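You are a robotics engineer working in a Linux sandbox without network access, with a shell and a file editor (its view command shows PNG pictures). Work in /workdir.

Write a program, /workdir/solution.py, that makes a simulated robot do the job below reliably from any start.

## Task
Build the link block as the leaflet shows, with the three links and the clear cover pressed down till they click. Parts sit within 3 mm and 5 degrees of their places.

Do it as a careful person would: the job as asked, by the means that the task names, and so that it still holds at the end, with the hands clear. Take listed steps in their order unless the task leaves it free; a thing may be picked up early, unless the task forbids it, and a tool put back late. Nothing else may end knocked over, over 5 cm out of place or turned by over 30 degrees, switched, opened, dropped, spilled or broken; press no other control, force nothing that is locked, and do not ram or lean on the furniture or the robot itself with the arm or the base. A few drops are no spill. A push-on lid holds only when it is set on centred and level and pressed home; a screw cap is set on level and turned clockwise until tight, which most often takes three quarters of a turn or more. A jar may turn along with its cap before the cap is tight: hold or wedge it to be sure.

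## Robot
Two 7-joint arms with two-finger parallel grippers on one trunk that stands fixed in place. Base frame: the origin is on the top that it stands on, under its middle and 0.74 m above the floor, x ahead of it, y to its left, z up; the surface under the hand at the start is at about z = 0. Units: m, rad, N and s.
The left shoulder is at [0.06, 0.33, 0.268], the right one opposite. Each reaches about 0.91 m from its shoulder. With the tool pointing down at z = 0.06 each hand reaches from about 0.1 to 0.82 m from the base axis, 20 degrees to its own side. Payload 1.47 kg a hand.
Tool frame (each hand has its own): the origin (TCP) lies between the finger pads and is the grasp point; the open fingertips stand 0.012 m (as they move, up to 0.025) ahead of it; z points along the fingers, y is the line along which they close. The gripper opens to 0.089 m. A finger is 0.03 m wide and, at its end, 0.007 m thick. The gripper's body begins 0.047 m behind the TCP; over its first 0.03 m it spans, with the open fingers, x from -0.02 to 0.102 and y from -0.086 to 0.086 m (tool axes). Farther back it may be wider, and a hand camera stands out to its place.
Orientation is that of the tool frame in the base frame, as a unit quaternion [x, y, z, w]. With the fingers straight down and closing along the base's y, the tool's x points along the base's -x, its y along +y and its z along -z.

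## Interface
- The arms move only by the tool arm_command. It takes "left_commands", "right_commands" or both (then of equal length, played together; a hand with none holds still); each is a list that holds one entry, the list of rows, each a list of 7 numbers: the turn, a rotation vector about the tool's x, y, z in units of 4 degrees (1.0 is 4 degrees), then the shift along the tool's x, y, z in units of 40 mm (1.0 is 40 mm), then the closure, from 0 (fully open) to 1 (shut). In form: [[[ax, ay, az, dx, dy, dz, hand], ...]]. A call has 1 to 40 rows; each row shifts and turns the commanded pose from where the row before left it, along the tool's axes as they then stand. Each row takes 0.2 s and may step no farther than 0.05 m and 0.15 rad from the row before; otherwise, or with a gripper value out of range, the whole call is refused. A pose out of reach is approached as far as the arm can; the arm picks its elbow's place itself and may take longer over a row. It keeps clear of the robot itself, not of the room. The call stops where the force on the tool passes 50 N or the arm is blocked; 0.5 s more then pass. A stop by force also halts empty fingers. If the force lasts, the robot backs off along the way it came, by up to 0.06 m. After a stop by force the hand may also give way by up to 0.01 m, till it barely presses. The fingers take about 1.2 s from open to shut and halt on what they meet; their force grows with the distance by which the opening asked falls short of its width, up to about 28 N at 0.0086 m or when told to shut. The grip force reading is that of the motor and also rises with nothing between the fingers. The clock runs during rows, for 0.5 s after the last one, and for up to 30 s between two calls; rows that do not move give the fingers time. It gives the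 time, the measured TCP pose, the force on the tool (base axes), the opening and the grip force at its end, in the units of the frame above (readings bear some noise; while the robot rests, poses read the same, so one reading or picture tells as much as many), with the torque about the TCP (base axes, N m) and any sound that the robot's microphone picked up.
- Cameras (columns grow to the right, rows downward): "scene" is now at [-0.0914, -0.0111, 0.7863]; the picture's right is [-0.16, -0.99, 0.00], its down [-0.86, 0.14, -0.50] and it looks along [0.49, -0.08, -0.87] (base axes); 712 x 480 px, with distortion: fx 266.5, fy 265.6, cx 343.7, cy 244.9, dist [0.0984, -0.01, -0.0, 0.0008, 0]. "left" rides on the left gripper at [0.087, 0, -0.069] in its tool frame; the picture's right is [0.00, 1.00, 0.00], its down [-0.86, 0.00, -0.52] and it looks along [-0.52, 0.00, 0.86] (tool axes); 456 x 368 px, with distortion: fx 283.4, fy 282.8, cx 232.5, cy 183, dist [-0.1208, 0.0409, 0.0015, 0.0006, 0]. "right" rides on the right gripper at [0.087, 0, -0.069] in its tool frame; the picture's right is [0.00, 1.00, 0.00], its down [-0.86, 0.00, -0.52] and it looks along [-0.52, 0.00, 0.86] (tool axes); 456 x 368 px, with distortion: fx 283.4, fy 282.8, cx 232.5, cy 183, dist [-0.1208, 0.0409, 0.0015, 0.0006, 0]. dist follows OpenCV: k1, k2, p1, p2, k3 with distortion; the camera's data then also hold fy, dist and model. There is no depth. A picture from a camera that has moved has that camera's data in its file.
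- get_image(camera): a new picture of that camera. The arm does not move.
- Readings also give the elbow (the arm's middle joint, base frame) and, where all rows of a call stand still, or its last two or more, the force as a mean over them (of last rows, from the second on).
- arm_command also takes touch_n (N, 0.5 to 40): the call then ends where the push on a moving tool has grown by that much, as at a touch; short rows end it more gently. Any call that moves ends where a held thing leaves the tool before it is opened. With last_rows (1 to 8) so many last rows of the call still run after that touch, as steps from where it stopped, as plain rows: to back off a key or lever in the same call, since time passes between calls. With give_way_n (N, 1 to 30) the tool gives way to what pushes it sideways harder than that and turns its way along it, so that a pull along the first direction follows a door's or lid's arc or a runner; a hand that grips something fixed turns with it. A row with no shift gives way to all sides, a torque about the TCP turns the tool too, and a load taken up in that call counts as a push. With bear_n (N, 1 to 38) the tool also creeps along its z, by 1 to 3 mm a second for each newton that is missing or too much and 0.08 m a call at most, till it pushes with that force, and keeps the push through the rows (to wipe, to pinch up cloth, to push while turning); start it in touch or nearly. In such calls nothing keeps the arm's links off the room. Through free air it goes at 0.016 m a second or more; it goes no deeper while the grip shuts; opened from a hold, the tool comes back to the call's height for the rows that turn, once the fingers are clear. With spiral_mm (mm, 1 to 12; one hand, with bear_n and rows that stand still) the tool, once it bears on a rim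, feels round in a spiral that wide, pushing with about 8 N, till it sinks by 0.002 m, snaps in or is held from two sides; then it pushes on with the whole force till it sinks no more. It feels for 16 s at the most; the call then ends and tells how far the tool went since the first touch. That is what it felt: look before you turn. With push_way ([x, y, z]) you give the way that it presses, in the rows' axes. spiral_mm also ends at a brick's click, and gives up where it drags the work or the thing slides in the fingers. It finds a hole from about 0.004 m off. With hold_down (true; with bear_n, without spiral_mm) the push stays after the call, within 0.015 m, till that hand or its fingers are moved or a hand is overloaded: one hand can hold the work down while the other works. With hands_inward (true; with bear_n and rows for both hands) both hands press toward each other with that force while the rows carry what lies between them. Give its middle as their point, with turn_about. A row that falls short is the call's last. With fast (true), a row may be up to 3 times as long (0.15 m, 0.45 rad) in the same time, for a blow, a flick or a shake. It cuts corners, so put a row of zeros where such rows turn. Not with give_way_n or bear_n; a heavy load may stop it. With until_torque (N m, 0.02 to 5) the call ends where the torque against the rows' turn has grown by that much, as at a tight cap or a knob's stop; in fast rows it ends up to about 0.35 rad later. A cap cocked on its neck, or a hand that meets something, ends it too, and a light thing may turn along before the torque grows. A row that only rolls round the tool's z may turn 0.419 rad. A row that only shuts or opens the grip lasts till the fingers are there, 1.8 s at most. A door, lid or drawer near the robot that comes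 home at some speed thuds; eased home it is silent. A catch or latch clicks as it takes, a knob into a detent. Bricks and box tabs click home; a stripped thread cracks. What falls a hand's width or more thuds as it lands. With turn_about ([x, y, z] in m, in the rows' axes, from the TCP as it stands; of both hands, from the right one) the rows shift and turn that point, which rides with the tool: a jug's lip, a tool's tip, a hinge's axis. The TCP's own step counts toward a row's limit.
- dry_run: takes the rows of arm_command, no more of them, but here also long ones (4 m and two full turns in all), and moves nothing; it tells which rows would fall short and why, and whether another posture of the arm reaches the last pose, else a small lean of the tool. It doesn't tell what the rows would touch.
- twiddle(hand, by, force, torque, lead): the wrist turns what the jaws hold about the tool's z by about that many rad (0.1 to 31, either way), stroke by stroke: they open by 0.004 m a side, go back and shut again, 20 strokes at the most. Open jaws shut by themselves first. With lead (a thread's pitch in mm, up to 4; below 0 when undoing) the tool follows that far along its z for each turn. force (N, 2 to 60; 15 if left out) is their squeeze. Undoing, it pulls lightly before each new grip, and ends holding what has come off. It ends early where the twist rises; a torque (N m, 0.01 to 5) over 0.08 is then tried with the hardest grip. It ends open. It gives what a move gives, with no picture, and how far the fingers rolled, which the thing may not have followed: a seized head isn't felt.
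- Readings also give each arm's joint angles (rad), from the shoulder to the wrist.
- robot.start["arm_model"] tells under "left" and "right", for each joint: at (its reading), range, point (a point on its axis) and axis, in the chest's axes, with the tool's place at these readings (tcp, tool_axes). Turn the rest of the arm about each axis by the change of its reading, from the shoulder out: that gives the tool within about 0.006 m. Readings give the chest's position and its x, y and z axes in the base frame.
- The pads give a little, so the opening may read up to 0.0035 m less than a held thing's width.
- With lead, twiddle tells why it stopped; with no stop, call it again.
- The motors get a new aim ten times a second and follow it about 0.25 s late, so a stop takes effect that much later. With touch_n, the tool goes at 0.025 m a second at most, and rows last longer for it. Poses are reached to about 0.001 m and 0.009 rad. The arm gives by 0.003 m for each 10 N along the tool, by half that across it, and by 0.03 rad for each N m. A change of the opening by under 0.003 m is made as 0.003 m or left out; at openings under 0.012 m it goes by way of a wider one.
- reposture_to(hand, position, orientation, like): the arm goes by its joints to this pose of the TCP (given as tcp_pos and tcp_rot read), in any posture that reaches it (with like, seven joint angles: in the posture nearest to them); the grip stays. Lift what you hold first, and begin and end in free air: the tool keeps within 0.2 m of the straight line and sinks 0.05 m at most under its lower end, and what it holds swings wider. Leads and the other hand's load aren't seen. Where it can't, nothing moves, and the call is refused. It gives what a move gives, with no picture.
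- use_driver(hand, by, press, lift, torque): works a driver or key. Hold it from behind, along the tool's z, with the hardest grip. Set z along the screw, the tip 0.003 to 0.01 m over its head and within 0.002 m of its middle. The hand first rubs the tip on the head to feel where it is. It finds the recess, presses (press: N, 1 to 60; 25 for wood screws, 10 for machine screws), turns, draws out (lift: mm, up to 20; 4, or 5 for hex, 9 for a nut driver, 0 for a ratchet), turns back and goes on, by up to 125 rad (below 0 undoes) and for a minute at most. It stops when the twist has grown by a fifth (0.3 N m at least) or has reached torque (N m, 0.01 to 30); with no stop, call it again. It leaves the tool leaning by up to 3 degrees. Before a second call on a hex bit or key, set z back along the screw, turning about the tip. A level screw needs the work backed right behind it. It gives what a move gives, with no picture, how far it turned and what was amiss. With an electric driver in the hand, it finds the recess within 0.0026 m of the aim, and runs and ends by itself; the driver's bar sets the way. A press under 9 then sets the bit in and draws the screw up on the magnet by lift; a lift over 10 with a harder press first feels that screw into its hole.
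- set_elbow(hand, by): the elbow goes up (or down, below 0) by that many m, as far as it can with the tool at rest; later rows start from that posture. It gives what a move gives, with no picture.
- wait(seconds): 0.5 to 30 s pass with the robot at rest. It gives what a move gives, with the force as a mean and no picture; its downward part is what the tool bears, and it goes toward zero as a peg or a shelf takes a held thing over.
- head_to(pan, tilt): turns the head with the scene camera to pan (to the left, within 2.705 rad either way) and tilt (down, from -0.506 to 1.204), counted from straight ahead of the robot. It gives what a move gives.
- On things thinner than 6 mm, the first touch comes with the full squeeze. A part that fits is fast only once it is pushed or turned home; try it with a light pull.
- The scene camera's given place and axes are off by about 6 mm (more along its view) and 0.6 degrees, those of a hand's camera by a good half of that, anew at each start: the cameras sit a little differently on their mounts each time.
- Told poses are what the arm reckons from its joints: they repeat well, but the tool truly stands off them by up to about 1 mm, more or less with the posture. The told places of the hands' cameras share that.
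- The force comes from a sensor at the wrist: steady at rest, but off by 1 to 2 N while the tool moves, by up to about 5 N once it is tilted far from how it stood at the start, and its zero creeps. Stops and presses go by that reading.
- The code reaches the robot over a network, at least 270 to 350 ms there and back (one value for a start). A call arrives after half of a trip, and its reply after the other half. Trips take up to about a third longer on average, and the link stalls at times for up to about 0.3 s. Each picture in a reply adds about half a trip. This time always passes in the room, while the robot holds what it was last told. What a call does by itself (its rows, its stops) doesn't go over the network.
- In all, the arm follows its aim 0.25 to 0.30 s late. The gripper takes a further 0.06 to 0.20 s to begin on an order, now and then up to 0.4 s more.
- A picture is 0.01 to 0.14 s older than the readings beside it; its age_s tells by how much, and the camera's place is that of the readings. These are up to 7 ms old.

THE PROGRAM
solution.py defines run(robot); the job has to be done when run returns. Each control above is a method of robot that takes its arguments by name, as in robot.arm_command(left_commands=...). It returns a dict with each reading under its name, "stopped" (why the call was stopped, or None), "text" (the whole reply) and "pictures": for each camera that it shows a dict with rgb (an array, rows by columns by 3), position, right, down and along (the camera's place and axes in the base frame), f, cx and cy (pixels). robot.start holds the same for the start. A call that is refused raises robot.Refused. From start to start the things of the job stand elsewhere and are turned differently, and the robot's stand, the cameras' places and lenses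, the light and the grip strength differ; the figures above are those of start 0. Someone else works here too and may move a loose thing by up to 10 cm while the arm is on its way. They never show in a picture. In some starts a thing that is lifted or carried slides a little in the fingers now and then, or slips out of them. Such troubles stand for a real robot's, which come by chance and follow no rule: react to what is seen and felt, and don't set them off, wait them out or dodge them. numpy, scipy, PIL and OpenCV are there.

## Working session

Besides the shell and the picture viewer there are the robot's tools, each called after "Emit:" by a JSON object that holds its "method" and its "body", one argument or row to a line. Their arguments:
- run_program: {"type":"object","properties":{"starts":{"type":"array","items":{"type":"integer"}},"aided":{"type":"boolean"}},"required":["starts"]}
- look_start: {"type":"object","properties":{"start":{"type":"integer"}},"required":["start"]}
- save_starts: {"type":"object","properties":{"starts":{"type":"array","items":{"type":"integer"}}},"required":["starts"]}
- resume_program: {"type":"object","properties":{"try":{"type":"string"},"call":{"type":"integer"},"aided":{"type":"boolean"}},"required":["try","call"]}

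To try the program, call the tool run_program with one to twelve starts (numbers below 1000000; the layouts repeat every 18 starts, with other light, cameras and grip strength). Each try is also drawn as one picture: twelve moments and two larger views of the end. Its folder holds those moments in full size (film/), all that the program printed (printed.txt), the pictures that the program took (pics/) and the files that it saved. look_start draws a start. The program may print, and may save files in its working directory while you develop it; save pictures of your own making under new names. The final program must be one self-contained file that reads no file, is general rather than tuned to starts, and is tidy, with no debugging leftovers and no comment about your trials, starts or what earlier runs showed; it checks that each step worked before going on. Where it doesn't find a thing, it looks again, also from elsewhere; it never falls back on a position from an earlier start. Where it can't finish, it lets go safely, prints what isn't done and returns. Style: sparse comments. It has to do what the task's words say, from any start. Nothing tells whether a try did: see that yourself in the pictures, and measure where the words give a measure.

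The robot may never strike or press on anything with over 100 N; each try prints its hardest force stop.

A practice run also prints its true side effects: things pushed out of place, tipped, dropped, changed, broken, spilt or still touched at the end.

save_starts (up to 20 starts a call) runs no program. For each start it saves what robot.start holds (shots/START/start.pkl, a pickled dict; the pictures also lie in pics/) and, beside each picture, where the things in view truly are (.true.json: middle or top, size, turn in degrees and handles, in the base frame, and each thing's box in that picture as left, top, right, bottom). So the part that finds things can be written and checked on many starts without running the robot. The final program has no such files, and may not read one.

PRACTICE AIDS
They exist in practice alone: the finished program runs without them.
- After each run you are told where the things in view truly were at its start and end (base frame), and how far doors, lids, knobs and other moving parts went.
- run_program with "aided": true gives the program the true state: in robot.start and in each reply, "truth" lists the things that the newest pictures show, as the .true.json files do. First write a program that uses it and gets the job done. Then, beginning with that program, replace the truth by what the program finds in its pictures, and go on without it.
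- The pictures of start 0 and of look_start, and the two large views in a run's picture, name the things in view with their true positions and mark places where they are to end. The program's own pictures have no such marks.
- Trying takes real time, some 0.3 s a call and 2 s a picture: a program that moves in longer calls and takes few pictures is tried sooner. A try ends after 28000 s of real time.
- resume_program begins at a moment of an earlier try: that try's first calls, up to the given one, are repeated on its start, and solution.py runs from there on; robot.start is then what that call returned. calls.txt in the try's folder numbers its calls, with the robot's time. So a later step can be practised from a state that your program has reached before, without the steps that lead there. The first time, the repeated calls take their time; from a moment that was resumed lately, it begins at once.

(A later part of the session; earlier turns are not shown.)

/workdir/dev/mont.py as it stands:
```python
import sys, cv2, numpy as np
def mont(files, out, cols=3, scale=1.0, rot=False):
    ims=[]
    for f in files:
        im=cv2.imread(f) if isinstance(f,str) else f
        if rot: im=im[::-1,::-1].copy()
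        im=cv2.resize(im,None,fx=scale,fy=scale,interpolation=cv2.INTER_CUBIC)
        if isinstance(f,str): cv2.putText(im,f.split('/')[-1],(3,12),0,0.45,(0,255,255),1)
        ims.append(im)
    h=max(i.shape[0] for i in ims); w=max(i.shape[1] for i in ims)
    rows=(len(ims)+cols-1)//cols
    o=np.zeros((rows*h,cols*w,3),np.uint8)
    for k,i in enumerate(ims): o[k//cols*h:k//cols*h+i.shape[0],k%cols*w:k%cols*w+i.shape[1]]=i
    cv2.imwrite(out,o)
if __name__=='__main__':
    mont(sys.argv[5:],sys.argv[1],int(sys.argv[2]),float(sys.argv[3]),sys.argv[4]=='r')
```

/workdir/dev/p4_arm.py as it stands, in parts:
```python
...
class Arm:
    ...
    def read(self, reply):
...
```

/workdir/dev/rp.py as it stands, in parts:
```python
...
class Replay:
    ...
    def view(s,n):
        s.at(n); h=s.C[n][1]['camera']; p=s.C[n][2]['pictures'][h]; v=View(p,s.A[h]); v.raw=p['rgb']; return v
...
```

```bash
cd /workdir && sed -n 1,400p dev/p5_job.py
```

```text
# ---------------------------------------------------------------- grips

class Grip:
    """The tool's pose in a part's frame: the fingers come along way, close along across, and reach to the point."""

    def __init__(self, point, way, across, width, lean, offset, cost):
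        frame = shift(*np.array(point) * MM)
        frame[:3, :3] = np.array([np.cross(across, way), across, way]).T
        corner = 0.015 if lean < 0 else -0.015
        self.width, self.opening = width * MM, (width + 16) * MM
        self.pose = (frame @ shift(corner * (1 - abs(lean) / 45) + offset * MM) @ turn("y", lean)
                     @ shift(-corner, 0, -fingertip(self.width)))
        self.tag = f"{'TSB'[int(way[2]) + 1]}{width:.0f}{'+' if sum(across) > 0 else '-'}" + (f"/{lean}" if lean else "") + (f"o{offset}" if offset else "")  # DEV
        self.from_top = way[2] < 0 and abs(lean) < 40
        self.cost = cost + abs(lean) / 25 + abs(offset) / 12 + 4 * (not self.from_top)


def grips(points, way, across, width, leans=(0, -15, 15, -30, 30), offsets=(0,), cost=0.0):
    """Grips with the camera on either side; those from the side also come from the opposite one."""
    mirrors = [(1, 1, 1)] + [(-1, -1, 1)] * bool(points[0] or points[1] or not way[2])
    return [Grip(np.multiply(points, mirror), np.multiply(way, mirror), side * np.array(across), width, lean, offset, cost)
            for mirror in mirrors for side in (1, -1) for lean in leans for offset in offsets]


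X, Y, Z = np.eye(3)
GRIPS = {
    TERMINAL: (grips((0, 0, 34), -Z, Y, 16.4, (0, -15, 15), (0, -7, 7))
               + grips((0, 0, 37.5), -Z, X, 12, (0, -15, 15), (0, -7, 7), 0.5)
               + grips((0, 0, 28), -Z, Y, 16.4, (-30, 30, -38, 38), (0, -6, 6, -12, 12))
               + grips((0, 0, 28), -Z, X, 14.1, (-30, 30, -38, 38), (0, -6, 6, -12, 12), 0.5)
               + grips((5, 0, 9), X, Y, 14) + grips((0, 5, 9), Y, X, 14)
               + grips((0, 0, 18), Z, X, 14) + grips((0, 0, 18), Z, Y, 14)),
    LINK: (grips((0, 0, 20), -Z, X, 14) + grips((5, 0, 10), X, Y, 62)
           + grips((5, 0, 37), X, Y, 44, cost=1) + grips((0, 0, 14), Z, X, 3)),
    BARRIER: grips((0, 0, 64), -Z, X, 4) + grips((1, 0, 30), X, Y, 68),
    COVER: (grips((0, 0, 92), -Z, X, 27.2, (0,)) + grips((0, 0, 92), -Z, Y, 27.2, (0,))
            + grips((0, 0, 88), -Z, X, 27.2, (-45, 45, -55, 55)) + grips((0, 0, 88), -Z, Y, 27.2, (-45, 45, -55, 55))
            + grips((82, 0, 26), Z, X, 2.5, (-45, 45, -35, 35, -55, 55), cost=2))}

STEPS = ([(TERMINAL, flat(x * MM, y * MM, 0.012, 90)) for x, y in HOLES]
         + [(LINK, shift(x * MM, 0, 0.048)) for x in (-52, 0, 52)]
         + [(BARRIER, shift(x * MM, 0, 0.012)) for x in (-26, 26)] + [(COVER, shift(0, 0, 0.0085))])
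RIM = {TERMINAL: 0.016, LINK: 0.014, BARRIER: 0.016, COVER: 0.0195}
CLICKING = LINK, COVER
STATIONS = ((0.26, 0.05, 0.33, 0, -12), (0.28, 0.3, 0.33, 0, -12), (0.3, 0.42, 0.3, -90, -10),
            (0.32, 0.05, 0.33, 180, -10), (0.32, 0.3, 0.33, 180, -10))
STANDOFF = 0.06


def on_table(point):
    return 0.1 < point[0] < 0.55 and abs(point[1]) < 0.55


def cheapest(options, extra):
    """The (cost, item) that costs least once the slowly computed extra is added."""
    best = math.inf, None
    for cost, item in sorted(options, key=lambda option: option[0]):
        if cost >= best[0]:
            break
        best = min(best, (cost + extra(*item), item), key=lambda option: option[0])
    return best


def tightness(arm, poses, width, blocks):
    """A cost for how narrowly the hand passes along the poses; infinite if it does not."""
    if poses[0][2, 2] > -0.4:
        return math.inf
    spheres = carried([poses[0], *polyline(poses, step=0.015)], hand_spheres(width))
    rooms = clearance(spheres, blocks)
    if rooms[0] < 0.0085 or rooms.min() < 0.0005 or arm.trunk_room(spheres).min() < 0:
        return math.inf
    return max(0.0, 1.5 - clearance(spheres, blocks, -1.0).min() / 0.005)


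def path_cost(arm, poses, width, blocks):
    cost = tightness(arm, poses, width, blocks)
    return cost if cost == math.inf else cost + arm.effort(poses, blocks, width)


@functools.cache
def partners(kind, grip):
    """The grips from the top with which the other hand can take over a part so held."""
    hand = np.vstack([carried([grip.pose], hand_spheres(grip.width + room))[0] for room in (0, 0.012)])
    return [other for other in GRIPS[kind] if kind is not COVER and other.from_top and other.cost < 1
            and sphere_gap(carried([other.pose, backed(other.pose, 0.03)], hand_spheres(other.opening)), hand).min() > 0.004]


def meetings(giver, relative, place):
    """Poses of the giver's tool at the place, with costs, such that the other tool comes from its own side."""
    along = unit(Z - relative[:3, 2])
    up = -(Z + relative[:3, 2])
    up = unit(up if np.linalg.norm(up) > 0.1 else np.cross(Y, along))
    frame = np.eye(4)
    frame[:3, :3] = np.array([along, np.cross(up, along), up]).T
    return [(abs(yaw) / 60 + abs(roll) / 90, flat(*place, yaw - 90 * giver.side) @ turn("x", roll) @ inverse(frame))
            for yaw in (0, -30, 30, -60, 60) for roll in (0, -30, 30, -60, 60, -90, 90)]


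def pinched(grip, part, tool, kind):
    """The part's pose in the tool's frame once the pads have centred it and laid it flat between them."""
    error = inverse(grip.pose) @ inverse(part) @ tool
    twist = rotvec(error) * (1 if kind is COVER else Y)
    return inverse(grip.pose @ shift(*error[:3, 3] * (1, 0, 1)) @ spin(twist))


# ---------------------------------------------------------------- the job

class Job:
    def __init__(self, robot):
        self.arms = left, right = Arm(robot, "left"), Arm(robot, "right")
        left.other, right.other = right, left
        self.pillars = [Thing(PILLAR, shift(*arm.foot)) for arm in self.arms]
        self.furniture, self.loose, self.fitted, self.mirages = [], [], [], []
        self.base = None
        self.calibrated, self.stale = False, True
        self.surveys = 0
        self.tries = collections.Counter()

    def things(self, but=None):
        fitted = [Thing(kind, self.base.pose @ seat) for kind, seat in self.fitted]
        things = [*self.pillars, *self.furniture, self.base, *fitted, *self.loose]
        return [thing for thing in things if thing and thing is not but]

    def blocks(self, but=None):
        if not self.base:
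            return np.array([box((450, 800), (-450, 300), (0, 270)).planes, box((0, 800), 800, (0, 130)).planes])
        return np.array([thing.block for thing in self.things(but) if thing.kind is not PILLAR])

    def holder(self):
        return next((arm for arm in self.arms if arm.held), None)

    # Getting about

    def visit(self, arm, poses):
        """Goes to the first of the poses that can be reached; tells whether there was one."""
        blocks = np.array([*self.blocks(), *(thing.block for thing in arm.other.load())])
        for pose in poses:
            try:
                arm.travel(pose, blocks)
                return True
            except NoWay:
                pass
        return False

    def park(self, arm):
        if np.linalg.norm(arm.pose[:3, 3] - arm.parking) > 0.03:
            yaws = heading(-arm.pose[:3, 0]), 0, arm.side * 90, 180
            self.visit(arm, [pointing_down(arm.parking, yaw) for yaw in yaws])

    def withdraw(self, arm):
        """Takes the hand straight up, or else straight back, until it and its load are clear of everything."""
        blocks = self.blocks()
        for way, distance in itertools.product((raised, backed), (0, 0.025, 0.05, 0.08, 0.12)):
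            poses = line(arm.aim, way(arm.aim, distance))
            trace = arm.trace(arm.joints, poses)
            if trace is not None and arm.passable(trace[-1], blocks):
                if distance:
                    arm.follow(poses)
                return

    def look_around(self, arm, point, height, first_yaw=0.0):
        """Up to three pictures from over the point, with the camera on different sides."""
        self.park(arm.other)
        views = []
        way = 90 if math.cos(math.radians(first_yaw + 90)) > 0 else -90
        outward = shift(*0.06 * unit(point[:2] - arm.foot))
        for index in range(4):
            pose = pointing_down((*point[:2], height), first_yaw + way * index) @ shift(-0.01 if index % 2 else 0.02)
            poses = pose, raised(pose, 0.05), outward @ pose, shift(-0.05, 0, 0.03) @ pose
            if len(views) < 3 and self.visit(arm, poses):
                views.append(arm.look())
        return views

    # Seeing

    def survey(self):
        """Looks over the whole table with both hands and finds everything that is not yet fitted."""
        views = []
        dx, dy, dyaw = ((0, 0, 0), (-0.02, 0.06, 35), (0.01, -0.06, -35))[self.surveys % 3]
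        self.surveys += 1
        for arm in self.arms:
            self.park(arm.other)
            for x, y, z, yaw, lean in STATIONS:
                y += dy + 0.1 * (arm.side < 0 and y > 0.1)
                if self.visit(arm, [pointing_down((x + dx, arm.side * y, z), arm.side * (yaw + dyaw), lean)]):
                    views.append(arm.look())
        if len(views) < 3:
            raise Trouble("the hands cannot get to look at the table")
        self.find_base(views)
        settled = [part.middle for part in self.loose if not part.doubtful]
        self.loose = []
        (wanted, seat), hunches = STEPS[len(self.fitted)], []
        for kind in RESTS:
            if self.missing(kind) > 0:
                known = [thing for thing in self.things() if thing.kind is not COVER]
                clear, faint = find(kind, views, known, self.missing(kind), [self.base.pose @ seat] * (kind is wanted))
                self.loose += sorted(clear, key=self.letdowns)[:self.missing(kind)]
                if kind is wanted:
                    hunches = sorted(faint, key=self.letdowns)[:2]
        for part in self.loose:
            moved = not any(np.linalg.norm(part.middle - middle) < 0.006 for middle in settled)
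            part.doubtful = part.kind is COVER or bool(settled) and moved
        note('survey', [(t.kind.name[0] + '?' * t.doubtful, round(t.score, 2), (t.middle * 1000).round().tolist(), round(angle_between(t.pose[:3, 2], UP))) for t in self.loose])  # DEV
        while self.missing(wanted) > 0 and hunches:
            self.loose.append(hunches.pop(0))
            self.examine(self.nearest(self.loose[-1]), self.loose[-1])
        self.stale = False

    def missing(self, kind):
        """How many parts of the kind are neither fitted, nor held, nor known to lie about."""
        known = self.loose + [arm.held for arm in self.arms if arm.held]
        return sum(other is kind for other, _ in STEPS[len(self.fitted):]) - sum(part.kind is kind for part in known)

    def letdowns(self, part):
        return sum(np.linalg.norm(part.middle - middle) < 0.03 for middle in self.mirages)

    def nearest(self, part):
        return min(self.arms, key=lambda arm: np.linalg.norm(part.middle[:2] - arm.foot))

    def examine(self, arm, part):
        """Finds from close by how the part lies; forgets it if it is not there."""
        height = part.middle[2] + 0.14
        views = part.views[arm] = self.look_around(arm, part.middle, height)
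        if len(views) < 3:
            views = views + self.look_around(arm.other, part.middle, height)
        score, pose = identify(part, views, self.things(part)) if len(views) > 1 else (SURE[part.kind], part.pose)
        note('  examined', part.kind.name, len(views), round(score, 2), pose is not None and (delta(part.pose, pose), (apply(pose, part.kind.middle) * 1000).round().tolist(), pose[2, :3].round(2).tolist()))  # DEV
        if score < SURE[part.kind]:
            self.loose.remove(part)
            self.mirages.append(part.middle)
            self.stale = True
        else:
            part.pose = pose

    def find_base(self, views):
        leaflet = find_large(LEAFLET, views, self.pillars, 1)
        boards = find_large(BOARD, views, self.pillars + leaflet, 2)
        starts = [pose for _, pose in guesses(BASE, views, self.pillars + leaflet, 4)]
        if not leaflet or not starts:
            raise Trouble("the leaflet or the base is not to be seen")
        self.furniture = leaflet + boards
        if not self.calibrated:
            self.base = Thing(BASE, starts[0])
            self.calibrate(views)
        last = self.base.pose
        starts = [pose if pose[:3, 0] @ last[:3, 0] > 0 else pose @ turn("z", 180) for pose in starts]
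        self.base.pose = self.fit_base([last, *starts], views, self.pillars + leaflet)
        refine(boards, views, (5, 5, 0, 0, 0, 2), (6, 3, 2, 1.5), self.things())

    def fit_base(self, starts, views, others):
        score, pose = best_fit(assembly(self.fitted), starts, views, (4, 4, 0, 0, 0, 2), others,
                               lambda *fit: support(*fit, both_ways=True))
        note('  base', delta(self.base.pose, pose), round(score, 2))  # DEV
        if score < 0.38:
            raise Trouble("the base does not show clearly")
        return pose

    def calibrate(self, views):
        """Finds from the base how each hand's camera sits on its mount, and which side bears the label."""
        close = []
        things = [self.base] + [thing for thing in self.furniture if thing.kind is BOARD]
        others = [thing for thing in self.things() if thing not in things]
        freedom = dict(spread=(10, 10, 0, 0, 0, 3), others=others, lens=(4, 4, 8, 0.5, 0.5, 0.5))
        for arm in self.arms[::-1]:
            arm.camera_fix = np.eye(4)
            own = [view for view in views if view.arm is arm]
            if len(own) < 2:
                raise Trouble(f"the {arm.name} hand cannot get to look at the table")
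            refine(things, own, reaches=(10, 6, 3), **freedom)
            near = self.look_around(arm, self.base.middle, 0.13, heading(self.base.pose[:3, 1]))
            refine(things, own + near, reaches=(6, 3, 2, 1.5), **freedom)
            note('calibrated', arm.name, fixstr(arm.camera_fix), len(near), near and support(self.base, near))  # DEV
            if len(near) < 2 or support(self.base, near) < 0.5:
                raise Trouble("the base does not show clearly")
            close += near
        contrast = label_contrast(self.base, close + views)
        note('label', contrast)  # DEV
        if contrast < 0:
            self.base.pose = self.base.pose @ turn("z", 180)
        self.calibrated = True

    def check_base(self, view):
        """Measures the base anew from close by; its row of like parts is also tried one step on."""
        last = self.base.pose
        starts = around(last, 0.006) + [last @ shift(x) for x in (-0.052, 0.052)]
        pose = self.fit_base(starts, [view], self.pillars + self.loose + view.arm.load() + view.arm.other.load())
        if gap(last, pose)[0] > 0.012:
            raise Trouble("the base is not where it was")
        self.base.pose = pose

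    def check_load(self, arm):
        """Lets the other hand see from the side how the part that hangs over the base has slid between the fingers."""
        (part,), toward = arm.load(), heading(self.base.middle[:2] - arm.other.foot)
        options = []
        for side, skew, lean in itertools.product((0, 180), (0, -20, 20, -40, 40), (25, 5)):
            yaw = heading(arm.pose[:3, 1]) + side + skew
            pose = pointing_down((0, 0, 0), yaw, lean)
            pose = shift(*part.middle - 0.03 * UP - apply(pose @ CAMERA_MOUNT, 0.27 * Z)) @ pose
            options.append((abs(skew) + 0.2 * abs(wrap(yaw - toward)) - lean, pose))
        options.sort(key=lambda option: option[0])
        if not self.visit(arm.other, [pose for _, pose in options]):
            return
        view, own = arm.other.look(), self.base.pose
        self.check_base(view)
        tool = self.base.pose @ inverse(own) @ arm.pose
        self.base.pose = own
        starts = [raised(turned(tool, 0.018 * Z, turn("y", angle)) @ arm.held.pose, -slide)
                  for angle in range(-24, 25, 6) for slide in (0, 0.006)]
        score, pose = best_fit(part.kind, starts, [view], (6, 0.2, 6, 0, 10, 0), self.things(), axes=tool[:3, :3])
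        note('  load', delta(tool @ arm.held.pose, pose, tool), round(score, 2), round(wrap(heading(view.pose[:3, 2]) - heading(arm.pose[:3, 1]), 180)))  # DEV
        if score > SURE[part.kind]:
            arm.held.pose = inverse(tool) @ pose

    def check_part(self, part, views):
        spread = (3, 3, 2, 2, 2, 4) if len(views) > 2 else (3, 3, 0, 0, 0, 8)
        score, pose = best_fit(part.kind, around(part.pose, 0.004), views, spread, self.things(part))
        note('  part', delta(part.pose, pose), round(score, 2))  # DEV
        if score < 0.9 * SURE[part.kind]:
            raise Trouble(f"the {part.kind.name} is not where it was")
        part.pose = pose

    def in_seat(self, part, seat):
        error = inverse(self.base.pose @ seat) @ part.pose
        return (np.linalg.norm(apply(error, part.kind.middle) - part.kind.middle) < 0.003
                and angle_between(error[:3, 2], UP) < 6 and abs(wrap(heading(error[:3, 0]), 180)) < 10)

    def on_base(self, point):
        return (abs(apply(inverse(self.base.pose), point)[:2]) < BASE.high[:2]).all()

    # Choosing

    def seat_way(self, arm, grip, kind, seat):
        """The cost of bringing a part so gripped to its seat, and the better way round to do it."""
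        if not grip.from_top:
            return math.inf, None
        blocks, options = self.blocks(), []
        for angle in (0, 180):
            place = seat @ turn("z", angle)
            tool = self.base.pose @ place @ grip.pose
            path = [raised(tool, self.hover(place)), tool]
            twist = 0.002 * gap(arm.pose, tool)[1]
            options.append((twist + tightness(arm, path, grip.width + 0.003, blocks), (path, place)))
        cost, choice = cheapest(options, lambda path, place: arm.effort(path, blocks, grip.width))
        return cost, choice and choice[1]

    def hover(self, seat):
        """How far over its seat a part hangs clear of all that is fitted."""
        tops = [place[2, 3] + kind.high[2] for kind, place in self.fitted]
        return max([0.05, *tops]) + SAG + 0.015 - seat[2, 3]

    def onward_cost(self, arm, grip, kind, seat):
        """What it takes to get a part so gripped toward the seat; with no seat, to set it down."""
        if seat is not None and grip.from_top:
            return min(4.0, self.seat_way(arm, grip, kind, seat)[0])
        if seat is not None and partners(kind, grip):
            return 0.0
        return 1.0 + self.resting_way(arm, Thing(kind, inverse(grip.pose)), grip)[0]

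    def choose(self, parts, seat):
        """The cost and the (arm, part, grip) that serve best for the seat."""
        options = []
        for part in parts:
            blocks = self.blocks(part)
            for arm, grip in itertools.product(self.arms, GRIPS[part.kind]):
                tool = part.pose @ grip.pose
                cost = (grip.cost + tightness(arm, [backed(tool, STANDOFF), tool], grip.opening, blocks)
                        + 2 * self.tries[arm, grip] + 8 * max(0.0, -arm.side * tool[1, 3] - 0.03)
                        + 0.5 * np.linalg.norm(tool[:2, 3] - arm.foot))
                options.append((cost, (arm, part, grip)))
        onward_cost = functools.cache(lambda arm, grip, kind: self.onward_cost(arm, grip, kind, seat))

        def extra(arm, part, grip):
            tool = part.pose @ grip.pose
            cost = arm.effort([backed(tool, STANDOFF), tool, raised(tool, 0.045)], self.blocks(part), grip.opening)
            return cost if cost == math.inf else cost + onward_cost(arm, grip, part.kind)

        return cheapest(options, extra)

    def drag_way(self, part, seat):
        """The arm and the tool's path that draw the part, with the fingertips on it, to where it can be taken."""
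        blocks, start = self.blocks(part), part.pose
        core = apply(start, (0, 0, 0.027) if part.kind is LINK else part.kind.middle)
        outer = max(apply(start, part.kind.corners), key=lambda point: math.dist(point[:2], self.nearest(part).foot))
        faces, tools = part.block[part.block[:, 2] > 0.05], []
        for arm, share, yaw, lean in itertools.product(self.arms, (0, 0.7), range(0, 360, 45), (0, -20, 20, -35, 35)):
            spot = core + share * (outer - core)
            top = spot + UP * (-(faces[:, :3] @ spot + faces[:, 3]) / faces[:, 2]).min()
            tool = pointing_down(top, yaw, lean) @ shift(-0.015 * np.sign(lean), 0, -fingertip(0))
            tools.append((abs(lean) / 25 + 5 * share + 2 * self.tries[arm, yaw], arm, yaw, tool))
        options = []
        for distance, bearing in itertools.product((0.04, 0.07, 0.11), range(0, 360, 30)):
            way = distance * turn("z", bearing)[:3, 0]
            course = [raised(shift(*way * t) @ start, 0.004) for t in np.linspace(0, 1, 12)]
            rooms = clearance(carried(course, part.kind.filling), blocks, -1.0)
            if rooms.min() > max(-0.008, min(0.0, rooms[0]) - MM) and on_table(core + way):
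                part.pose = shift(*way) @ start
                cost = self.choose([part], seat)[0] + 15 * distance + 0.5 * self.tries[bearing]
                part.pose = start
```

```bash
cd /workdir && sed -n 400,760p dev/p5_job.py
```

```text
                part.pose = start
                options += [(cost + extra, (arm, [raised(tool, 0.045), tool, shift(*way) @ tool], yaw, bearing))
                            for extra, arm, yaw, tool in tools]
        return cheapest(options, lambda arm, path, *_: path_cost(arm, path, 0.0, blocks))[1]

    def make_room(self, kind):
        """Moves away the nearest loose part that may be in the fingers' way."""
        wanted = [part for part in self.loose if part.kind is kind]
        rooms = [(clearance(carried([part.pose], kind.filling), np.array([other.block]), -1.0)[0], index)
                 for part in wanted for index, other in enumerate(self.loose) if other.kind is not kind]
        for room, index in sorted(rooms):
            other = self.loose[index]
            choice = self.choose([other], None)[1] if room < 0.05 else None
            if choice:
                return self.take(*choice)
        raise Trouble(f"no {kind.name} is seen that can be taken")

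    # Handling

    def take(self, arm, part, grip):
        """Picks the part up, or first looks at it closely if it is in doubt."""
        if part.doubtful and arm not in part.views:
            return self.examine(arm, part)
        note('take', part.kind.name, arm.name, grip.tag, (part.middle * 1000).round())  # DEV
        self.park(arm.other)
        self.tries[arm, grip] += 1
        tool = part.pose @ grip.pose
        arm.set_width(grip.opening)
        arm.travel(backed(tool, STANDOFF), self.blocks(), [tool, raised(tool, 0.045)])
        part.doubtful = True
        self.check_part(part, part.views.get(arm, []) + [arm.look()])
        self.close_on(arm, part, grip)
        self.loose.remove(part)
        arm.move(raised(arm.aim, 0.045))
        self.withdraw(arm)
        arm.check_hold()
        self.tries[arm, grip] -= 1

    def drag(self, arm, path, yaw, bearing):
        above, tool, end = path
        self.tries.update([(arm, yaw), bearing])
        note('drag', arm.name, tool[:3, 3] * 1000, end[:3, 3] * 1000, tool[:3, 2].round(2).tolist())  # DEV
        self.park(arm.other)
        arm.set_width(0.0)
        arm.travel(above, self.blocks(), [tool, end])
        self.stale = True
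        if arm.feel(4, raised(tool, -0.008)):
            arm.send(line(arm.aim, end @ inverse(tool) @ arm.aim, 0.004), bear_n=4, push_way=(-arm.aim[2, :3]).tolist())
        arm.move(raised(arm.pose, 0.04))

    def close_on(self, arm, part, grip):
        tool = part.pose @ grip.pose
        arm.move(backed(tool, 0.035))
        if arm.feel(7, tool):
            arm.move(backed(arm.aim, 0.04))
            raise Trouble(f"a finger met something beside the {part.kind.name}")
        arm.set_width(0.0)
        note('  grip', 'w %.1f' % (arm.width * 1000), delta(tool, arm.pose, tool), arm.force)  # DEV
        if not -0.0018 < arm.width - grip.width < 0.0022:
            arm.set_width(grip.opening)
            arm.move(backed(arm.aim, 0.04))
            raise Trouble(f"the fingers did not close right on the {part.kind.name}")
        arm.held, arm.grip, arm.misses = Thing(part.kind, pinched(grip, part.pose, arm.pose, part.kind)), grip, 0

    def let_go(self, arm, room):
        arm.held = None
        arm.set_width(min(arm.grip.width + room, FULL_WIDTH))

    def hand_over(self, giver, seat):
        """Passes the part to the other hand, which takes it from its top; tells whether there was a way."""
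        taker, kind = giver.other, giver.held.kind
        blocks, options = self.blocks(), []
        for grip in partners(kind, giver.grip):
            cost = grip.cost + self.seat_way(taker, grip, kind, seat)[0]
            for x, y, z in itertools.product((0.36, 0.3), (-0.15, 0, 0.15), (0.14, 0.2, 0.3)):
                place = 8 * (0.36 - x) + 2 * abs(y) + 6 * z + self.on_base((x, y, z))
                options += [(cost + place + extra, (grip, meeting))
                            for extra, meeting in meetings(giver, giver.held.pose @ grip.pose, (x, y, z))]

        def effort(grip, meeting):
            tool = meeting @ giver.held.pose @ grip.pose
            hands = (giver, meeting, giver.width), (taker, tool, grip.opening)
            if min(clearance(carried([pose], hand_spheres(width)), blocks)[0] for _, pose, width in hands) < 0.03:
                return math.inf
            return sum(arm.effort([pose, backed(pose, STANDOFF)], blocks, width, False) for arm, pose, width in hands)

        for _ in range(6):
            cost, choice = cheapest(options, effort)
            if not choice:
                break
            options = [option for option in options if option[1] is not choice]
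            grip, meeting = choice
            note('meeting', 'cost %.2f' % cost, 'grip', grip.tag, meeting[:3, 3] * 1000, meeting[:3, 2].round(2).tolist())  # DEV
            try:
                giver.travel(meeting, blocks, [backed(meeting, STANDOFF)])
                giver.check_hold()
                (part,) = giver.load()
                tool = part.pose @ grip.pose
                taker.set_width(grip.opening)
                taker.travel(backed(tool, STANDOFF), blocks, [tool])
            except NoWay:
                self.park(taker)
                continue
            slid = [shift(*way * distance) @ part.pose for way in (-UP, giver.pose[:3, 2]) for distance in (0, 0.004, 0.008)]
            score, pose = best_fit(kind, slid[1:], [taker.look()], (1.5, 1.5, 1.5, 1, 1, 1), ())
            note('  offered', delta(part.pose, pose, tool), round(score, 2))  # DEV
            self.close_on(taker, Thing(kind, pose), grip)
            self.let_go(giver, 0.012)
            giver.move(backed(giver.aim, STANDOFF))
            return True
        return False

    def resting_way(self, arm, held, grip):
        """The cost of setting the part on a free spot, upright if it can be, and the tool's pose there."""
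        kind, blocks = held.kind, self.blocks()
        spots = [(*board.pose[:2, 3], 0.018) for board in self.furniture if board.kind is BOARD and kind is COVER]
        spots += [(x, y, 0.0) for x in np.arange(0.22, 0.46, 0.055) for y in np.arange(-0.35, 0.41, 0.05)]
        tilts = [turn("x", 0), turn("x", 90), turn("x", -90)] if kind is COVER else [
            turn("x", 0), turn("y", 90), turn("y", -90), turn("x", 90), turn("x", -90), turn("x", 180)]
        for rank, tilt in enumerate(tilts):
            rest = resting(kind, tilt)
            if (rest @ inverse(held.pose))[2, 2] > -0.5:
                continue
            options = []
            for spot, yaw in itertools.product(spots, range(0, 360, 45)):
                pose = flat(*spot, yaw) @ rest
                room = clearance(carried([raised(pose, 0.016)], kind.filling), blocks, -1.0)[0]
                if room > 0.0135:
                    tool = pose @ inverse(held.pose)
                    cost = (3 * abs(spot[1] - 0.6 * arm.foot[1]) + 3 * abs(spot[0] - 0.32)
                            + (not spot[2] if kind is COVER else 30 * max(0.0, 0.05 - room)))
                    options.append((cost, ([raised(tool, 0.04), tool, backed(tool, STANDOFF)],)))
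            cost, choice = cheapest(options, lambda path: path_cost(arm, path, grip.opening, blocks))
            if choice:
                return cost + 3 * bool(rank), choice[0][1]
        return math.inf, None

    def check_swing(self, arm):
        """Measures how far the cover has swung about its knob between the fingers."""
        knob = apply(arm.held.pose, KNOB.middle)
        starts = [turned(arm.pose, knob, turn("y", angle)) @ arm.held.pose for angle in range(-48, 49, 4)]
        score, pose = best_fit(COVER, starts, [arm.look()], (1, 1, 1, 1.5, 1.5, 1.5), (), support)
        note('  swing', delta(arm.pose @ arm.held.pose, pose, arm.pose), round(score, 2))  # DEV
        if score > 0.4:
            arm.held.pose = inverse(arm.pose) @ pose

    def set_down(self, arm):
        self.park(arm.other)
        swings = arm.held.kind is COVER and arm.grip.width > 0.02
        for _ in range(1 + swings):
            if swings:
                self.check_swing(arm)
            tool = self.resting_way(arm, arm.held, arm.grip)[1]
            if tool is None:
                raise Trouble(f"there is no free spot for the {arm.held.kind.name}")
            note('set down', arm.name, tool[:3, 3] * 1000, tool[:3, 2].round(2).tolist())  # DEV
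            arm.travel(raised(tool, 0.04), self.blocks(), [tool, backed(tool, STANDOFF)])
            arm.check_hold()
        self.tries[arm, arm.grip] += 0.5
        arm.feel(5, raised(tool, -0.006))
        arm.check_hold()
        note('  touch %.1f' % (1000 * (arm.pose[2, 3] - tool[2, 3])))  # DEV
        if arm.held.kind is COVER and arm.pose[2, 3] > tool[2, 3] + 0.004:
            arm.press(6)
            note('  press %.1f' % (1000 * (arm.pose[2, 3] - tool[2, 3])))  # DEV
        self.loose.append(Thing(arm.held.kind, tool @ arm.held.pose))
        self.let_go(arm, 0.016)
        arm.feel(3, tool)
        arm.move(backed(arm.aim, STANDOFF))

    def clicked(self):
        return any("snap" in arm.heard for arm in self.arms)

    def insert(self, arm, seat):
        """Brings the held part to its seat, presses it home and lets go; tells whether it went in."""
        kind = arm.held.kind
        rim, hover, push = RIM[kind], self.hover(seat), 22 if kind in CLICKING else 14

        def height():
            return (arm.pose @ arm.held.pose)[2, 3] - seat[2, 3]

        def tool(over):
            return raised(self.base.pose @ seat @ inverse(arm.held.pose), over)

        def on_rim():
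            return height() > rim - 0.005 and not self.clicked()

        arm.misses += 1
        self.park(arm.other)
        arm.travel(tool(hover), self.blocks(), [tool(0)])
        if DROP(kind, seat): arm.move(raised(shift(*DROP.rng.normal(0, 0.012, 2)) @ arm.aim, 0.01) @ spin(DROP.rng.normal(0, 0.2, 3))); arm.set_width(0.05); arm.width = 0; note('DROPPED')  # DEV
        arm.check_hold()
        self.check_base(arm.look())
        if kind in (LINK, BARRIER) and arm.misses > 1:
            self.check_load(arm)
            self.park(arm.other)
        arm.move(tool(hover - 0.004))
        if not arm.feel(6, tool(rim + 0.006)):
            note('  above', delta(tool(rim + 0.006), arm.pose))  # DEV
            arm.feel(10, tool(rim + 0.003), tool(-0.004))
        arm.check_hold()
        note('  touch %.1f' % (1000 * height()), delta(tool(0), arm.pose), arm.force)  # DEV
        if height() < rim + 0.012 and (kind in CLICKING or height() > 0.002):
            arm.press(push)
            note('  press %.1f' % (1000 * height()), arm.force, arm.heard)  # DEV
            if on_rim() and (kind is not BARRIER or arm.misses > 2):
                arm.press(10, 1, spiral_mm=4)
                note('  spiral %.1f' % (1000 * height()), delta(tool(0), arm.pose))  # DEV
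                arm.press(push)
                note('  press %.1f' % (1000 * height()), arm.force, arm.heard)  # DEV
        if on_rim():
            arm.move(raised(arm.pose, hover - height()))
            return False
        self.let_go(arm, 0.016 if kind is COVER else 0.008)
        above = raised(arm.pose, 0.05)
        arm.move(above, above @ shift(y=0.025))
        return True

    def check_seated(self, arm, kind, seat):
        """Tells whether the part shows in its seat; if not, it counts as loose and gets a closer look."""
        view = arm.look()
        self.check_base(view)
        starts = [raised(self.base.pose @ seat, height) for height in (0, 0.005, 0.01)]
        score, pose = best_fit(kind, starts, [view], (0.3, 0.3, 2, 0, 0, 4 * (kind is TERMINAL)), self.things())
        note('  seated', delta(starts[0], pose, self.base.pose), round(score, 2))  # DEV
        if score > SURE[kind] and self.in_seat(Thing(kind, pose), seat):
            return True
        self.loose.append(Thing(kind, starts[0]))
        self.examine(arm, self.loose[-1])
        return False

    def press_home(self, arm, kind, seat):
        """Presses on the part's top with the fingertips until it clicks."""
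        self.check_base(arm.look())
        part = Thing(kind, self.base.pose @ seat)
        tools = [part.pose @ grip.pose for grip in grips((0, 0, kind.high[2] / MM), -Z, X, 0, (0,))]
        tool = min(tools, key=lambda pose: gap(arm.pose, pose)[1])
        arm.set_width(0.0)
        arm.travel(raised(tool, 0.02), np.array([*self.blocks(), part.block]), [tool])
        if arm.feel(8, raised(tool, -0.006)):
            note('  fingertips', delta(tool, arm.pose))  # DEV
            for newtons in (26, 36):
                if not self.clicked():
                    arm.press(newtons, 8)
                    note('  press', delta(tool, arm.pose), arm.force, arm.heard)  # DEV
        arm.move(raised(arm.pose, 0.05))
        if not self.clicked():
            raise Trouble(f"the {kind.name} did not click")

    def fetch(self, kind, seat):
        """Takes the next step toward holding a part of the kind; any that lies on the base comes first."""
        wanted = [part for part in self.loose if part.kind is kind]
        for parts in ([part for part in self.loose if self.on_base(part.middle)], wanted):
            goal = seat if all(part.kind is kind for part in parts) else None
            choice = self.choose(parts, goal)[1]
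            if choice:
                return self.take(*choice)
            for part in parts:
                if not part.views:
                    return self.examine(self.nearest(part), part)
                way = self.drag_way(part, goal)
                if way:
                    return self.drag(*way)
        return self.make_room(kind)

    def advance(self, kind, seat):
        """Takes the next step toward filling the seat; tells whether it is filled."""
        arm = self.holder()
        if not arm:
            for part in self.loose:
                if part.kind is kind and kind not in CLICKING and self.in_seat(part, seat):
                    self.loose.remove(part)
                    return True
            self.fetch(kind, seat)
            return False
        wanted = arm.held.kind is kind and arm.misses < 3
        place = self.seat_way(arm, arm.grip, kind, seat)[1] if wanted else None
        if place is None:
            if not (wanted and self.hand_over(arm, seat)):
                self.set_down(arm)
            return False
        if not self.insert(arm, place):
            return False
        if kind not in CLICKING:
            return self.check_seated(arm, kind, seat)
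        if not self.clicked():
            self.press_home(arm, kind, seat)
        return True

    def recover(self):
        for arm in self.arms:
            arm.aim = arm.pose
            with contextlib.suppress(Trouble):
                if arm.held:
                    arm.set_width(0.0)
                    arm.check_hold()
            with contextlib.suppress(Trouble):
                self.withdraw(arm)
        for arm in self.arms:
            with contextlib.suppress(Trouble):
                self.park(arm)
                posture = np.append(arm.parked[:6], arm.joints[6])
                if not arm.held and abs(posture - arm.joints).max() > 0.1 and arm.swing_ok(arm.joints, posture, self.blocks()):
                    arm.repose(posture)

    def fit(self, kind, seat):
        """Gets one part of a kind into the seat, whatever state things are in."""
        troubles = 0
        for arm in self.arms:
            arm.heard = ""
        for _ in range(50):
            try:
                if self.stale:
                    self.survey()
                if self.advance(kind, seat):
                    return True
            except Trouble as trouble:
                print(f"{kind.name}: {trouble}")
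                note('TROUBLE', trouble)  # DEV
                self.recover()
                if kind in CLICKING and self.clicked() and not self.holder():
                    return True
                troubles += 1
                self.stale |= troubles % 3 == 0 or not isinstance(trouble, NoWay)
                if troubles > 9:
                    break
        return False

    def put_away(self, arm):
        """Leaves what the hand still holds on a free spot, or else on whatever is under it."""
        with contextlib.suppress(Trouble):
            self.set_down(arm)
        if arm.held:
            arm.feel(5, raised(arm.pose, -arm.pose[2, 3]))
            self.let_go(arm, 0.016)
            arm.move(backed(arm.aim, STANDOFF))

    def run(self):
        for arm in self.arms:
            with contextlib.suppress(Trouble):
                arm.move(raised(arm.aim, max(0.01, 0.33 - arm.aim[2, 3])))
        for kind, seat in STEPS:
            if not self.fit(kind, seat):
                break
            self.fitted.append((kind, seat))
        for arm in self.arms:
            with contextlib.suppress(Trouble):
                if arm.held:
                    self.put_away(arm)
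                self.park(arm)
        missing = [kind.name for kind, _ in STEPS[len(self.fitted):]]
        print("Not fitted: " + ", ".join(missing) if missing else "The link block is built.")


def run(robot):
    robot = Logged(robot)  # DEV
    Job(robot).run()
```

```bash
cd /workdir && cat dev/t_slip.py dev/rp.py dev/t_cv.py dev/t_sv.py dev/t2.sh && ls runs | tr '\n' ' '
```

```text
import glob,re,sys
import numpy as np
for d in sorted(glob.glob('/workdir/runs/*')):
    try: L=open(d+'/log.txt').read().split('\n')
    except: continue
    t0=None
    for l in L:
        m=re.search(r't=([\d.]+) \[(.*?)\] q',l)
        if not m: continue
        t=float(m.group(1)); p=np.array(m.group(2).split(),float)
        if "'1 rows sum [0.0, 0.0, 0.0, 0.0, 0.0, 0.0] c=1.00" in l.replace('-0.0','0.0') and 'bear' not in l: t0,p0,w,n0=t,p,re.search(r'w=(\S+)',l).group(1),int(l.split()[0])
        if 'held thing left' in l: print(d[-12:],l.split()[0],'calls after grip',int(l.split()[0])-n0,'w',w,'dt %.1f'%(t-t0),'from',p0.round(),'at',p.round())
# replay helper: calls(run) -> list of (n,name,kw,reply); view(run,n)
import os,sys,pickle,glob,time
sys.path.insert(0,'/workdir/dev')
from mont import mont
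exec(compile(open('/workdir/solution.py').read(),'/workdir/solution.py','exec'))
def note(*a): print(*a)
def calls(run):
    f=open(glob.glob(f'/workdir/runs/{run}*/replies.pkl')[0],'rb'); out=[]
    while True:
        try: out.append(pickle.load(f))
        except (EOFError,pickle.UnpicklingError): return out
class R0:
    def __init__(s,start): s.start=start
class Replay:
    def __init__(s,run):
        s.C=calls(run); s.dir=glob.glob(f'/workdir/runs/{run}*/')[0]; s.fix={}
        for l in open(s.dir+'notes.txt'):
            if 'calibrated' in l:
                t=[float(x) for x in l.split('[')[1].split(']')[0].split()]; r=eval('['+l.split('[')[2].split(']')[0]+']')
                s.fix[l.split()[2]]=shift(*np.array(t)*MM)@spin(np.radians(r))
        s.A={h:Arm(R0(s.C[0][2]),h) for h in('left','right')}; s.A['left'].other,s.A['right'].other=s.A['right'],s.A['left']
        for h,a in s.A.items(): a.camera_fix=s.fix.get(h,np.eye(4))
    def at(s,n):
        r=next(c[2] for c in s.C[n::-1] if isinstance(c[2],dict) and 'left_tcp_pos' in c[2])
        for a in s.A.values(): a.read(r)
    def view(s,n):
        s.at(n); h=s.C[n][1]['camera']; p=s.C[n][2]['pictures'][h]; v=View(p,s.A[h]); v.raw=p['rgb']; return v
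def draw(v,things,z=2,crop=None):
    im=cv2.resize(v.raw[...,::-1],None,fx=z,fy=z,interpolation=cv2.INTER_CUBIC)
    for t in things:
        p,r,o,s=v.edges(t,bodies_near(t,things),2)
        if not len(p): continue
        h=(s*np.exp(-.5*(o/.8)**2)).max(1)
        for (x,y),g in zip(v.project(p),h):
            cv2.circle(im,(int((x+.5)*z*8-4),int((y+.5)*z*8-4)),7,(255,255,0) if g>.4 else (255,0,255),-1,cv2.LINE_AA,3)
    if crop is not None:
        x0,x1,y0,y1=crop; im=im[y0*z:y1*z,x0*z:x1*z]
    return im[::-1,::-1].copy()
if __name__=='__main__':
    R=Replay(sys.argv[1]); ims=[]
    crop=eval(sys.argv[5]) if len(sys.argv)>5 else None
    for n in eval(sys.argv[2]):
        if n>=len(R.C) or R.C[n][0]!='get_image': continue
        im=draw(R.view(n),[],2,crop); cv2.putText(im,f"{n} {R.C[n][1]['camera']}",(3,24),0,0.9,(0,255,255),2); ims.append(im)
    mont(ims,'/workdir/tmp/v.png',int(sys.argv[3]),float(sys.argv[4])/2)
exec(open('/workdir/dev/t_sv.py').read().rsplit('if __name__',1)[0])
R=Replay('018_start86'); ids=[i for i in range(309,332) if R.C[i][0]=='get_image']; V=[R.view(i) for i in ids]
j=replay_job(R); j.calibrated=True; j.fitted=STEPS[:-1]
j.base=Thing(BASE,flat(.306,-.051,0,-167)); j.find_base(V)
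W=[R.view(i) for i in (304,306,308)]
for x,y in ((.36,-.4),(.394,-.419),(.41,-.44)):
    t=time.time(); s,p=identify(Thing(COVER,flat(x,y,.018,0)@resting(COVER,turn('x',90))),W,j.things()); print(time.time()-t,s,apply(p,COVER.middle)*1000,p[2,:3].round(2).tolist())
# replays the surveys of a run with the current vision code
exec(open('/workdir/dev/rp.py').read().split("if __name__")[0])
import re
def surveys(R):
    out=[]
    for l in open(R.dir+'notes.txt'):
        if ' large ' in l:
            n=int(l.split('/')[0]); ids=[i for i in range(n,0,-1) if R.C[i][0]=='get_image'][:10]
            out.append(sorted(i for i in ids if i>n-34))
    return out
def replay_job(R):
    j=Job(R0(R.C[0][2])); j.arms=R.A['left'],R.A['right']; return j
if __name__=='__main__':
  for run in sys.argv[2].split(',')[int(sys.argv[1])::2]:
    R=Replay(run); ids=surveys(R)[0]; V=[R.view(i) for i in ids]; j=replay_job(R); j.calibrated=True
    t=time.time()
    lf=find_large(LEAFLET,V,j.pillars,1)
    j.base=Thing(BASE,guesses(BASE,V,j.pillars+lf,4)[0][1]); j.find_base(V)
    s=f'{run} base {time.time()-t:.0f}s'
    for kind in RESTS:
        t=time.time(); known=[x for x in j.things() if x.kind is not COVER]
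        clear,faint=find(kind,V,known,j.missing(kind)); n=j.missing(kind); j.loose+=clear[:n]
        s+=f' | {kind.name[0]} {time.time()-t:.0f}s {len(clear)}/{n} '+' '.join('%.2f'%x.score for x in clear)
    print(s,'cloth',[int(v.cloth.sum()) for v in V],flush=True)
export OMP_NUM_THREADS=1; f=$1; shift; python $f 0 "$@" > /tmp/o0 2>&1 & python $f 1 "$@" > /tmp/o1 2>&1; wait; cat /tmp/o0 /tmp/o1
002_start1 003_start0 004_start0 005_start0 006_start5 007_start18 007_start21 008_start12 009_start12 010_start12 011_start12 012_start12 013_start19 013_start20 013_start22 013_start24 013_start25 013_start27 013_start28 013_start29 013_start33 013_start34 014_start36 014_start39 014_start41 014_start48 015_start55 015_start56 015_start58 015_start60 015_start61 015_start63 015_start64 015_start65 015_start67 015_start68 016_start0 017_start56 017_start58 017_start63 017_start64 017_start67 017_start74 018_start75 018_start82 018_start85 018_start86 019_start900 019_start905 019_start912 
```

```bash
cd /workdir && python dev/t_slip.py; du -sh runs; df -h /workdir | tail -1; grep -n "DROPPED\|examined\|survey\|TROUBLE" runs/019_start912/notes.txt | cut -c1-220 | tail -30
```

```text
/015_start56 78 calls after grip 1 w 16.3 dt 1.3 from [172. 222.  57.] at [172. 223. 102.]
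/015_start56 263 calls after grip 2 w 62.2 dt 3.7 from [385. 138.  23.] at [361.   0. 300.]
/015_start58 105 calls after grip 1 w 16.3 dt 1.4 from [220. 266.  57.] at [220. 266. 102.]
/015_start58 137 calls after grip 2 w 15.9 dt 2.0 from [219. 237.  62.] at [219. 237. 118.]
/015_start60 46 calls after grip 2 w 16.0 dt 3.1 from [270. 156.  60.] at [191.  43. 129.]
/015_start61 60 calls after grip 2 w 15.9 dt 1.9 from [315. 174.  63.] at [315. 170. 109.]
/015_start61 378 calls after grip 1 w 27.3 dt 1.4 from [ 341. -365.  136.] at [ 341. -365.  182.]
/015_start63 93 calls after grip 1 w 16.1 dt 1.4 from [263. 325.  66.] at [262. 326. 112.]
/017_start56 45 calls after grip 1 w 15.9 dt 1.3 from [286. 158.  59.] at [285. 158. 105.]
/017_start56 255 calls after grip 2 w 4.1 dt 3.4 from [ 245. -201.   97.] at [ 235. -119.  202.]
/017_start63 308 calls after grip 7 w 27.9 dt 11.4 from [ 334. -492.   69.] at [326. 247. 216.]
/017_start67 155 calls after grip 2 w 14.0 dt 2.0 from [335. 175.  50.] at [336. 175.  95.]
/017_start67 186 calls after grip 1 w 14.0 dt 1.5 from [334.  99.  51.] at [333.  98.  96.]
/017_start67 396 calls after grip 21 w 3.9 dt 77.3 from [ 260. -415.   96.] at [ 224. -103.  201.]
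/017_start67 428 calls after grip 3 w 68.0 dt 4.5 from [ 221. -114.   20.] at [265. -59. 116.]
/017_start67 465 calls after grip 2 w 68.0 dt 3.6 from [244. -78.  21.] at [361.  -1. 140.]
/017_start67 501 calls after grip 0 w 0.0 dt 0.0 from [415.  66.  30.] at [415.  66.  30.]
/017_start67 537 calls after grip 2 w 68.0 dt 7.5 from [458.  70.  20.] at [362.   1. 141.]
2.8G	runs
/dev/vda        252G  4.2G   77G   6% /
111:437/1120   examined link 3 0.4 ('(4.4 -31.2 35.8|-1.7 180.0 0.0)', [446.0, -10.0, 18.0], [-0.0, 0.0, -1.0])
112:437/1120 TROUBLE no link is seen that can be taken
114:462/1184 survey [('b', np.float64(1.67), [246.0, -420.0, 41.0], 0), ('b', np.float64(1.65), [256.0, -330.0, 41.0], 0), ('c?', np.float64(1.54), [356.0, -387.0, 71.0], 0)]
115:462/1184 TROUBLE no link is seen that can be taken
117:485/1262 survey [('l?', np.float64(0.89), [302.0, -73.0, 46.0], 180), ('b', np.float64(1.61), [256.0, -330.0, 41.0], 0), ('b', np.float64(1.55), [245.0, -419.0, 41.0], 0), ('c?', np.float64(1.46), [357.0, -387.0, 71.
118:491/1302   examined link 3 0.81 ('(1.7 -1.8 0.0|0.0 0.0 1.1)', [304.0, -75.0, 46.0], [-0.0, 0.0, -1.0])
120:513/1359 survey [('b', np.float64(1.71), [256.0, -330.0, 41.0], 0), ('b', np.float64(1.68), [245.0, -420.0, 41.0], 0), ('c?', np.float64(1.56), [357.0, -387.0, 71.0], 1)]
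121:521/1394   examined link 3 0.4 ('(4.2 -26.3 35.8|-1.4 180.0 0.0)', [446.0, -8.0, 18.0], [-0.0, 0.0, -1.0])
122:521/1394 TROUBLE no link is seen that can be taken
124:546/1456 survey [('b', np.float64(1.68), [246.0, -420.0, 41.0], 0), ('b', np.float64(1.66), [256.0, -330.0, 41.0], 0), ('c?', np.float64(1.55), [357.0, -387.0, 71.0], 1)]
125:546/1456 TROUBLE no link is seen that can be taken
127:570/1531 survey [('l?', np.float64(0.97), [305.0, -75.0, 46.0], 180), ('b', np.float64(1.64), [256.0, -330.0, 41.0], 0), ('b', np.float64(1.57), [245.0, -419.0, 41.0], 0), ('c?', np.float64(1.46), [356.0, -388.0, 72.
128:576/1568   examined link 3 0.83 ('(-0.4 0.4 0.0|0.0 0.0 0.6)', [304.0, -75.0, 46.0], [-0.0, 0.0, -1.0])
130:598/1624 survey [('b', np.float64(1.72), [256.0, -330.0, 41.0], 0), ('b', np.float64(1.64), [246.0, -420.0, 41.0], 0), ('c?', np.float64(1.57), [357.0, -387.0, 71.0], 1)]
131:606/1656   examined link 3 0.9 ('(-1.5 -40.1 4.1|0.2 77.7 0.7)', [458.0, -10.0, 8.0], [-0.98, 0.01, 0.21])
132:606/1656 TROUBLE no link is seen that can be taken
134:631/1718 survey [('b', np.float64(1.69), [246.0, -420.0, 41.0], 0), ('b', np.float64(1.65), [256.0, -330.0, 41.0], 0), ('c?', np.float64(1.56), [356.0, -387.0, 71.0], 0)]
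135:631/1718 TROUBLE no link is seen that can be taken
137:654/1792 survey [('l?', np.float64(0.96), [305.0, -75.0, 46.0], 180), ('b', np.float64(1.63), [256.0, -330.0, 41.0], 0), ('b', np.float64(1.54), [245.0, -420.0, 41.0], 0), ('c?', np.float64(1.48), [358.0, -387.0, 70.
138:660/1828   examined link 3 0.84 ('(-0.6 0.4 0.0|0.0 0.0 1.0)', [304.0, -75.0, 46.0], [-0.0, 0.0, -1.0])
140:682/1883 survey [('b', np.float64(1.72), [256.0, -330.0, 41.0], 0), ('b', np.float64(1.68), [246.0, -419.0, 41.0], 0), ('c?', np.float64(1.53), [357.0, -387.0, 71.0], 1)]
141:689/1915   examined link 3 0.42 ('(4.5 -29.4 35.8|-2.3 180.0 0.0)', [446.0, -8.0, 18.0], [-0.0, 0.0, -1.0])
142:689/1915 TROUBLE no link is seen that can be taken
144:713/1978 survey [('b', np.float64(1.67), [246.0, -420.0, 41.0], 0), ('b', np.float64(1.65), [256.0, -330.0, 41.0], 0), ('c?', np.float64(1.55), [356.0, -387.0, 71.0], 1)]
145:713/1978 TROUBLE no link is seen that can be taken
147:737/2053 survey [('l?', np.float64(0.92), [303.0, -74.0, 46.0], 180), ('b', np.float64(1.61), [256.0, -330.0, 41.0], 0), ('b', np.float64(1.56), [245.0, -419.0, 41.0], 0), ('c?', np.float64(1.47), [357.0, -387.0, 71.
148:743/2089   examined link 3 0.86 ('(2.0 -1.9 0.0|0.0 0.0 -0.2)', [305.0, -76.0, 46.0], [-0.0, 0.0, -1.0])
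151:772/2159 survey [('b', np.float64(1.72), [256.0, -330.0, 41.0], 0), ('b', np.float64(1.68), [246.0, -420.0, 41.0], 0), ('c?', np.float64(1.55), [357.0, -387.0, 71.0], 1)]
152:780/2191   examined link 3 0.34 ('(1.4 -35.6 0.0|0.0 0.0 -3.4)', [443.0, -12.0, 18.0], [0.0, 0.0, 1.0])
153:780/2191 TROUBLE no link is seen that can be taken
```

```bash
cd /workdir && cat > dev/t_col.py <<'EOF'
exec(open('/workdir/dev/rp.py').read().split("if __name__")[0])
ims=[]
for run,n in eval(sys.argv[1]):
    R=Replay(run); ids=[i for i in range(n,0,-1) if R.C[i][0]=='get_image'][:2]
    for i in ids:
        v=R.view(i); c=v.colours
        ims.append(v.raw[::-1,::-1,::-1].copy())
        ims.append((np.dstack([c['blue'],c['gold'],c['red']])*255).astype(np.uint8)[::-1,::-1].copy())
        ims.append((np.dstack([c['white'],c['brown'],c['copper']])*255).astype(np.uint8)[::-1,::-1].copy())
mont(ims,'/workdir/tmp/v.png',3,1.0)
EOF
python dev/t_col.py "[('019_start905',316),('019_start912',406)]"
```

```text
(no output)
```

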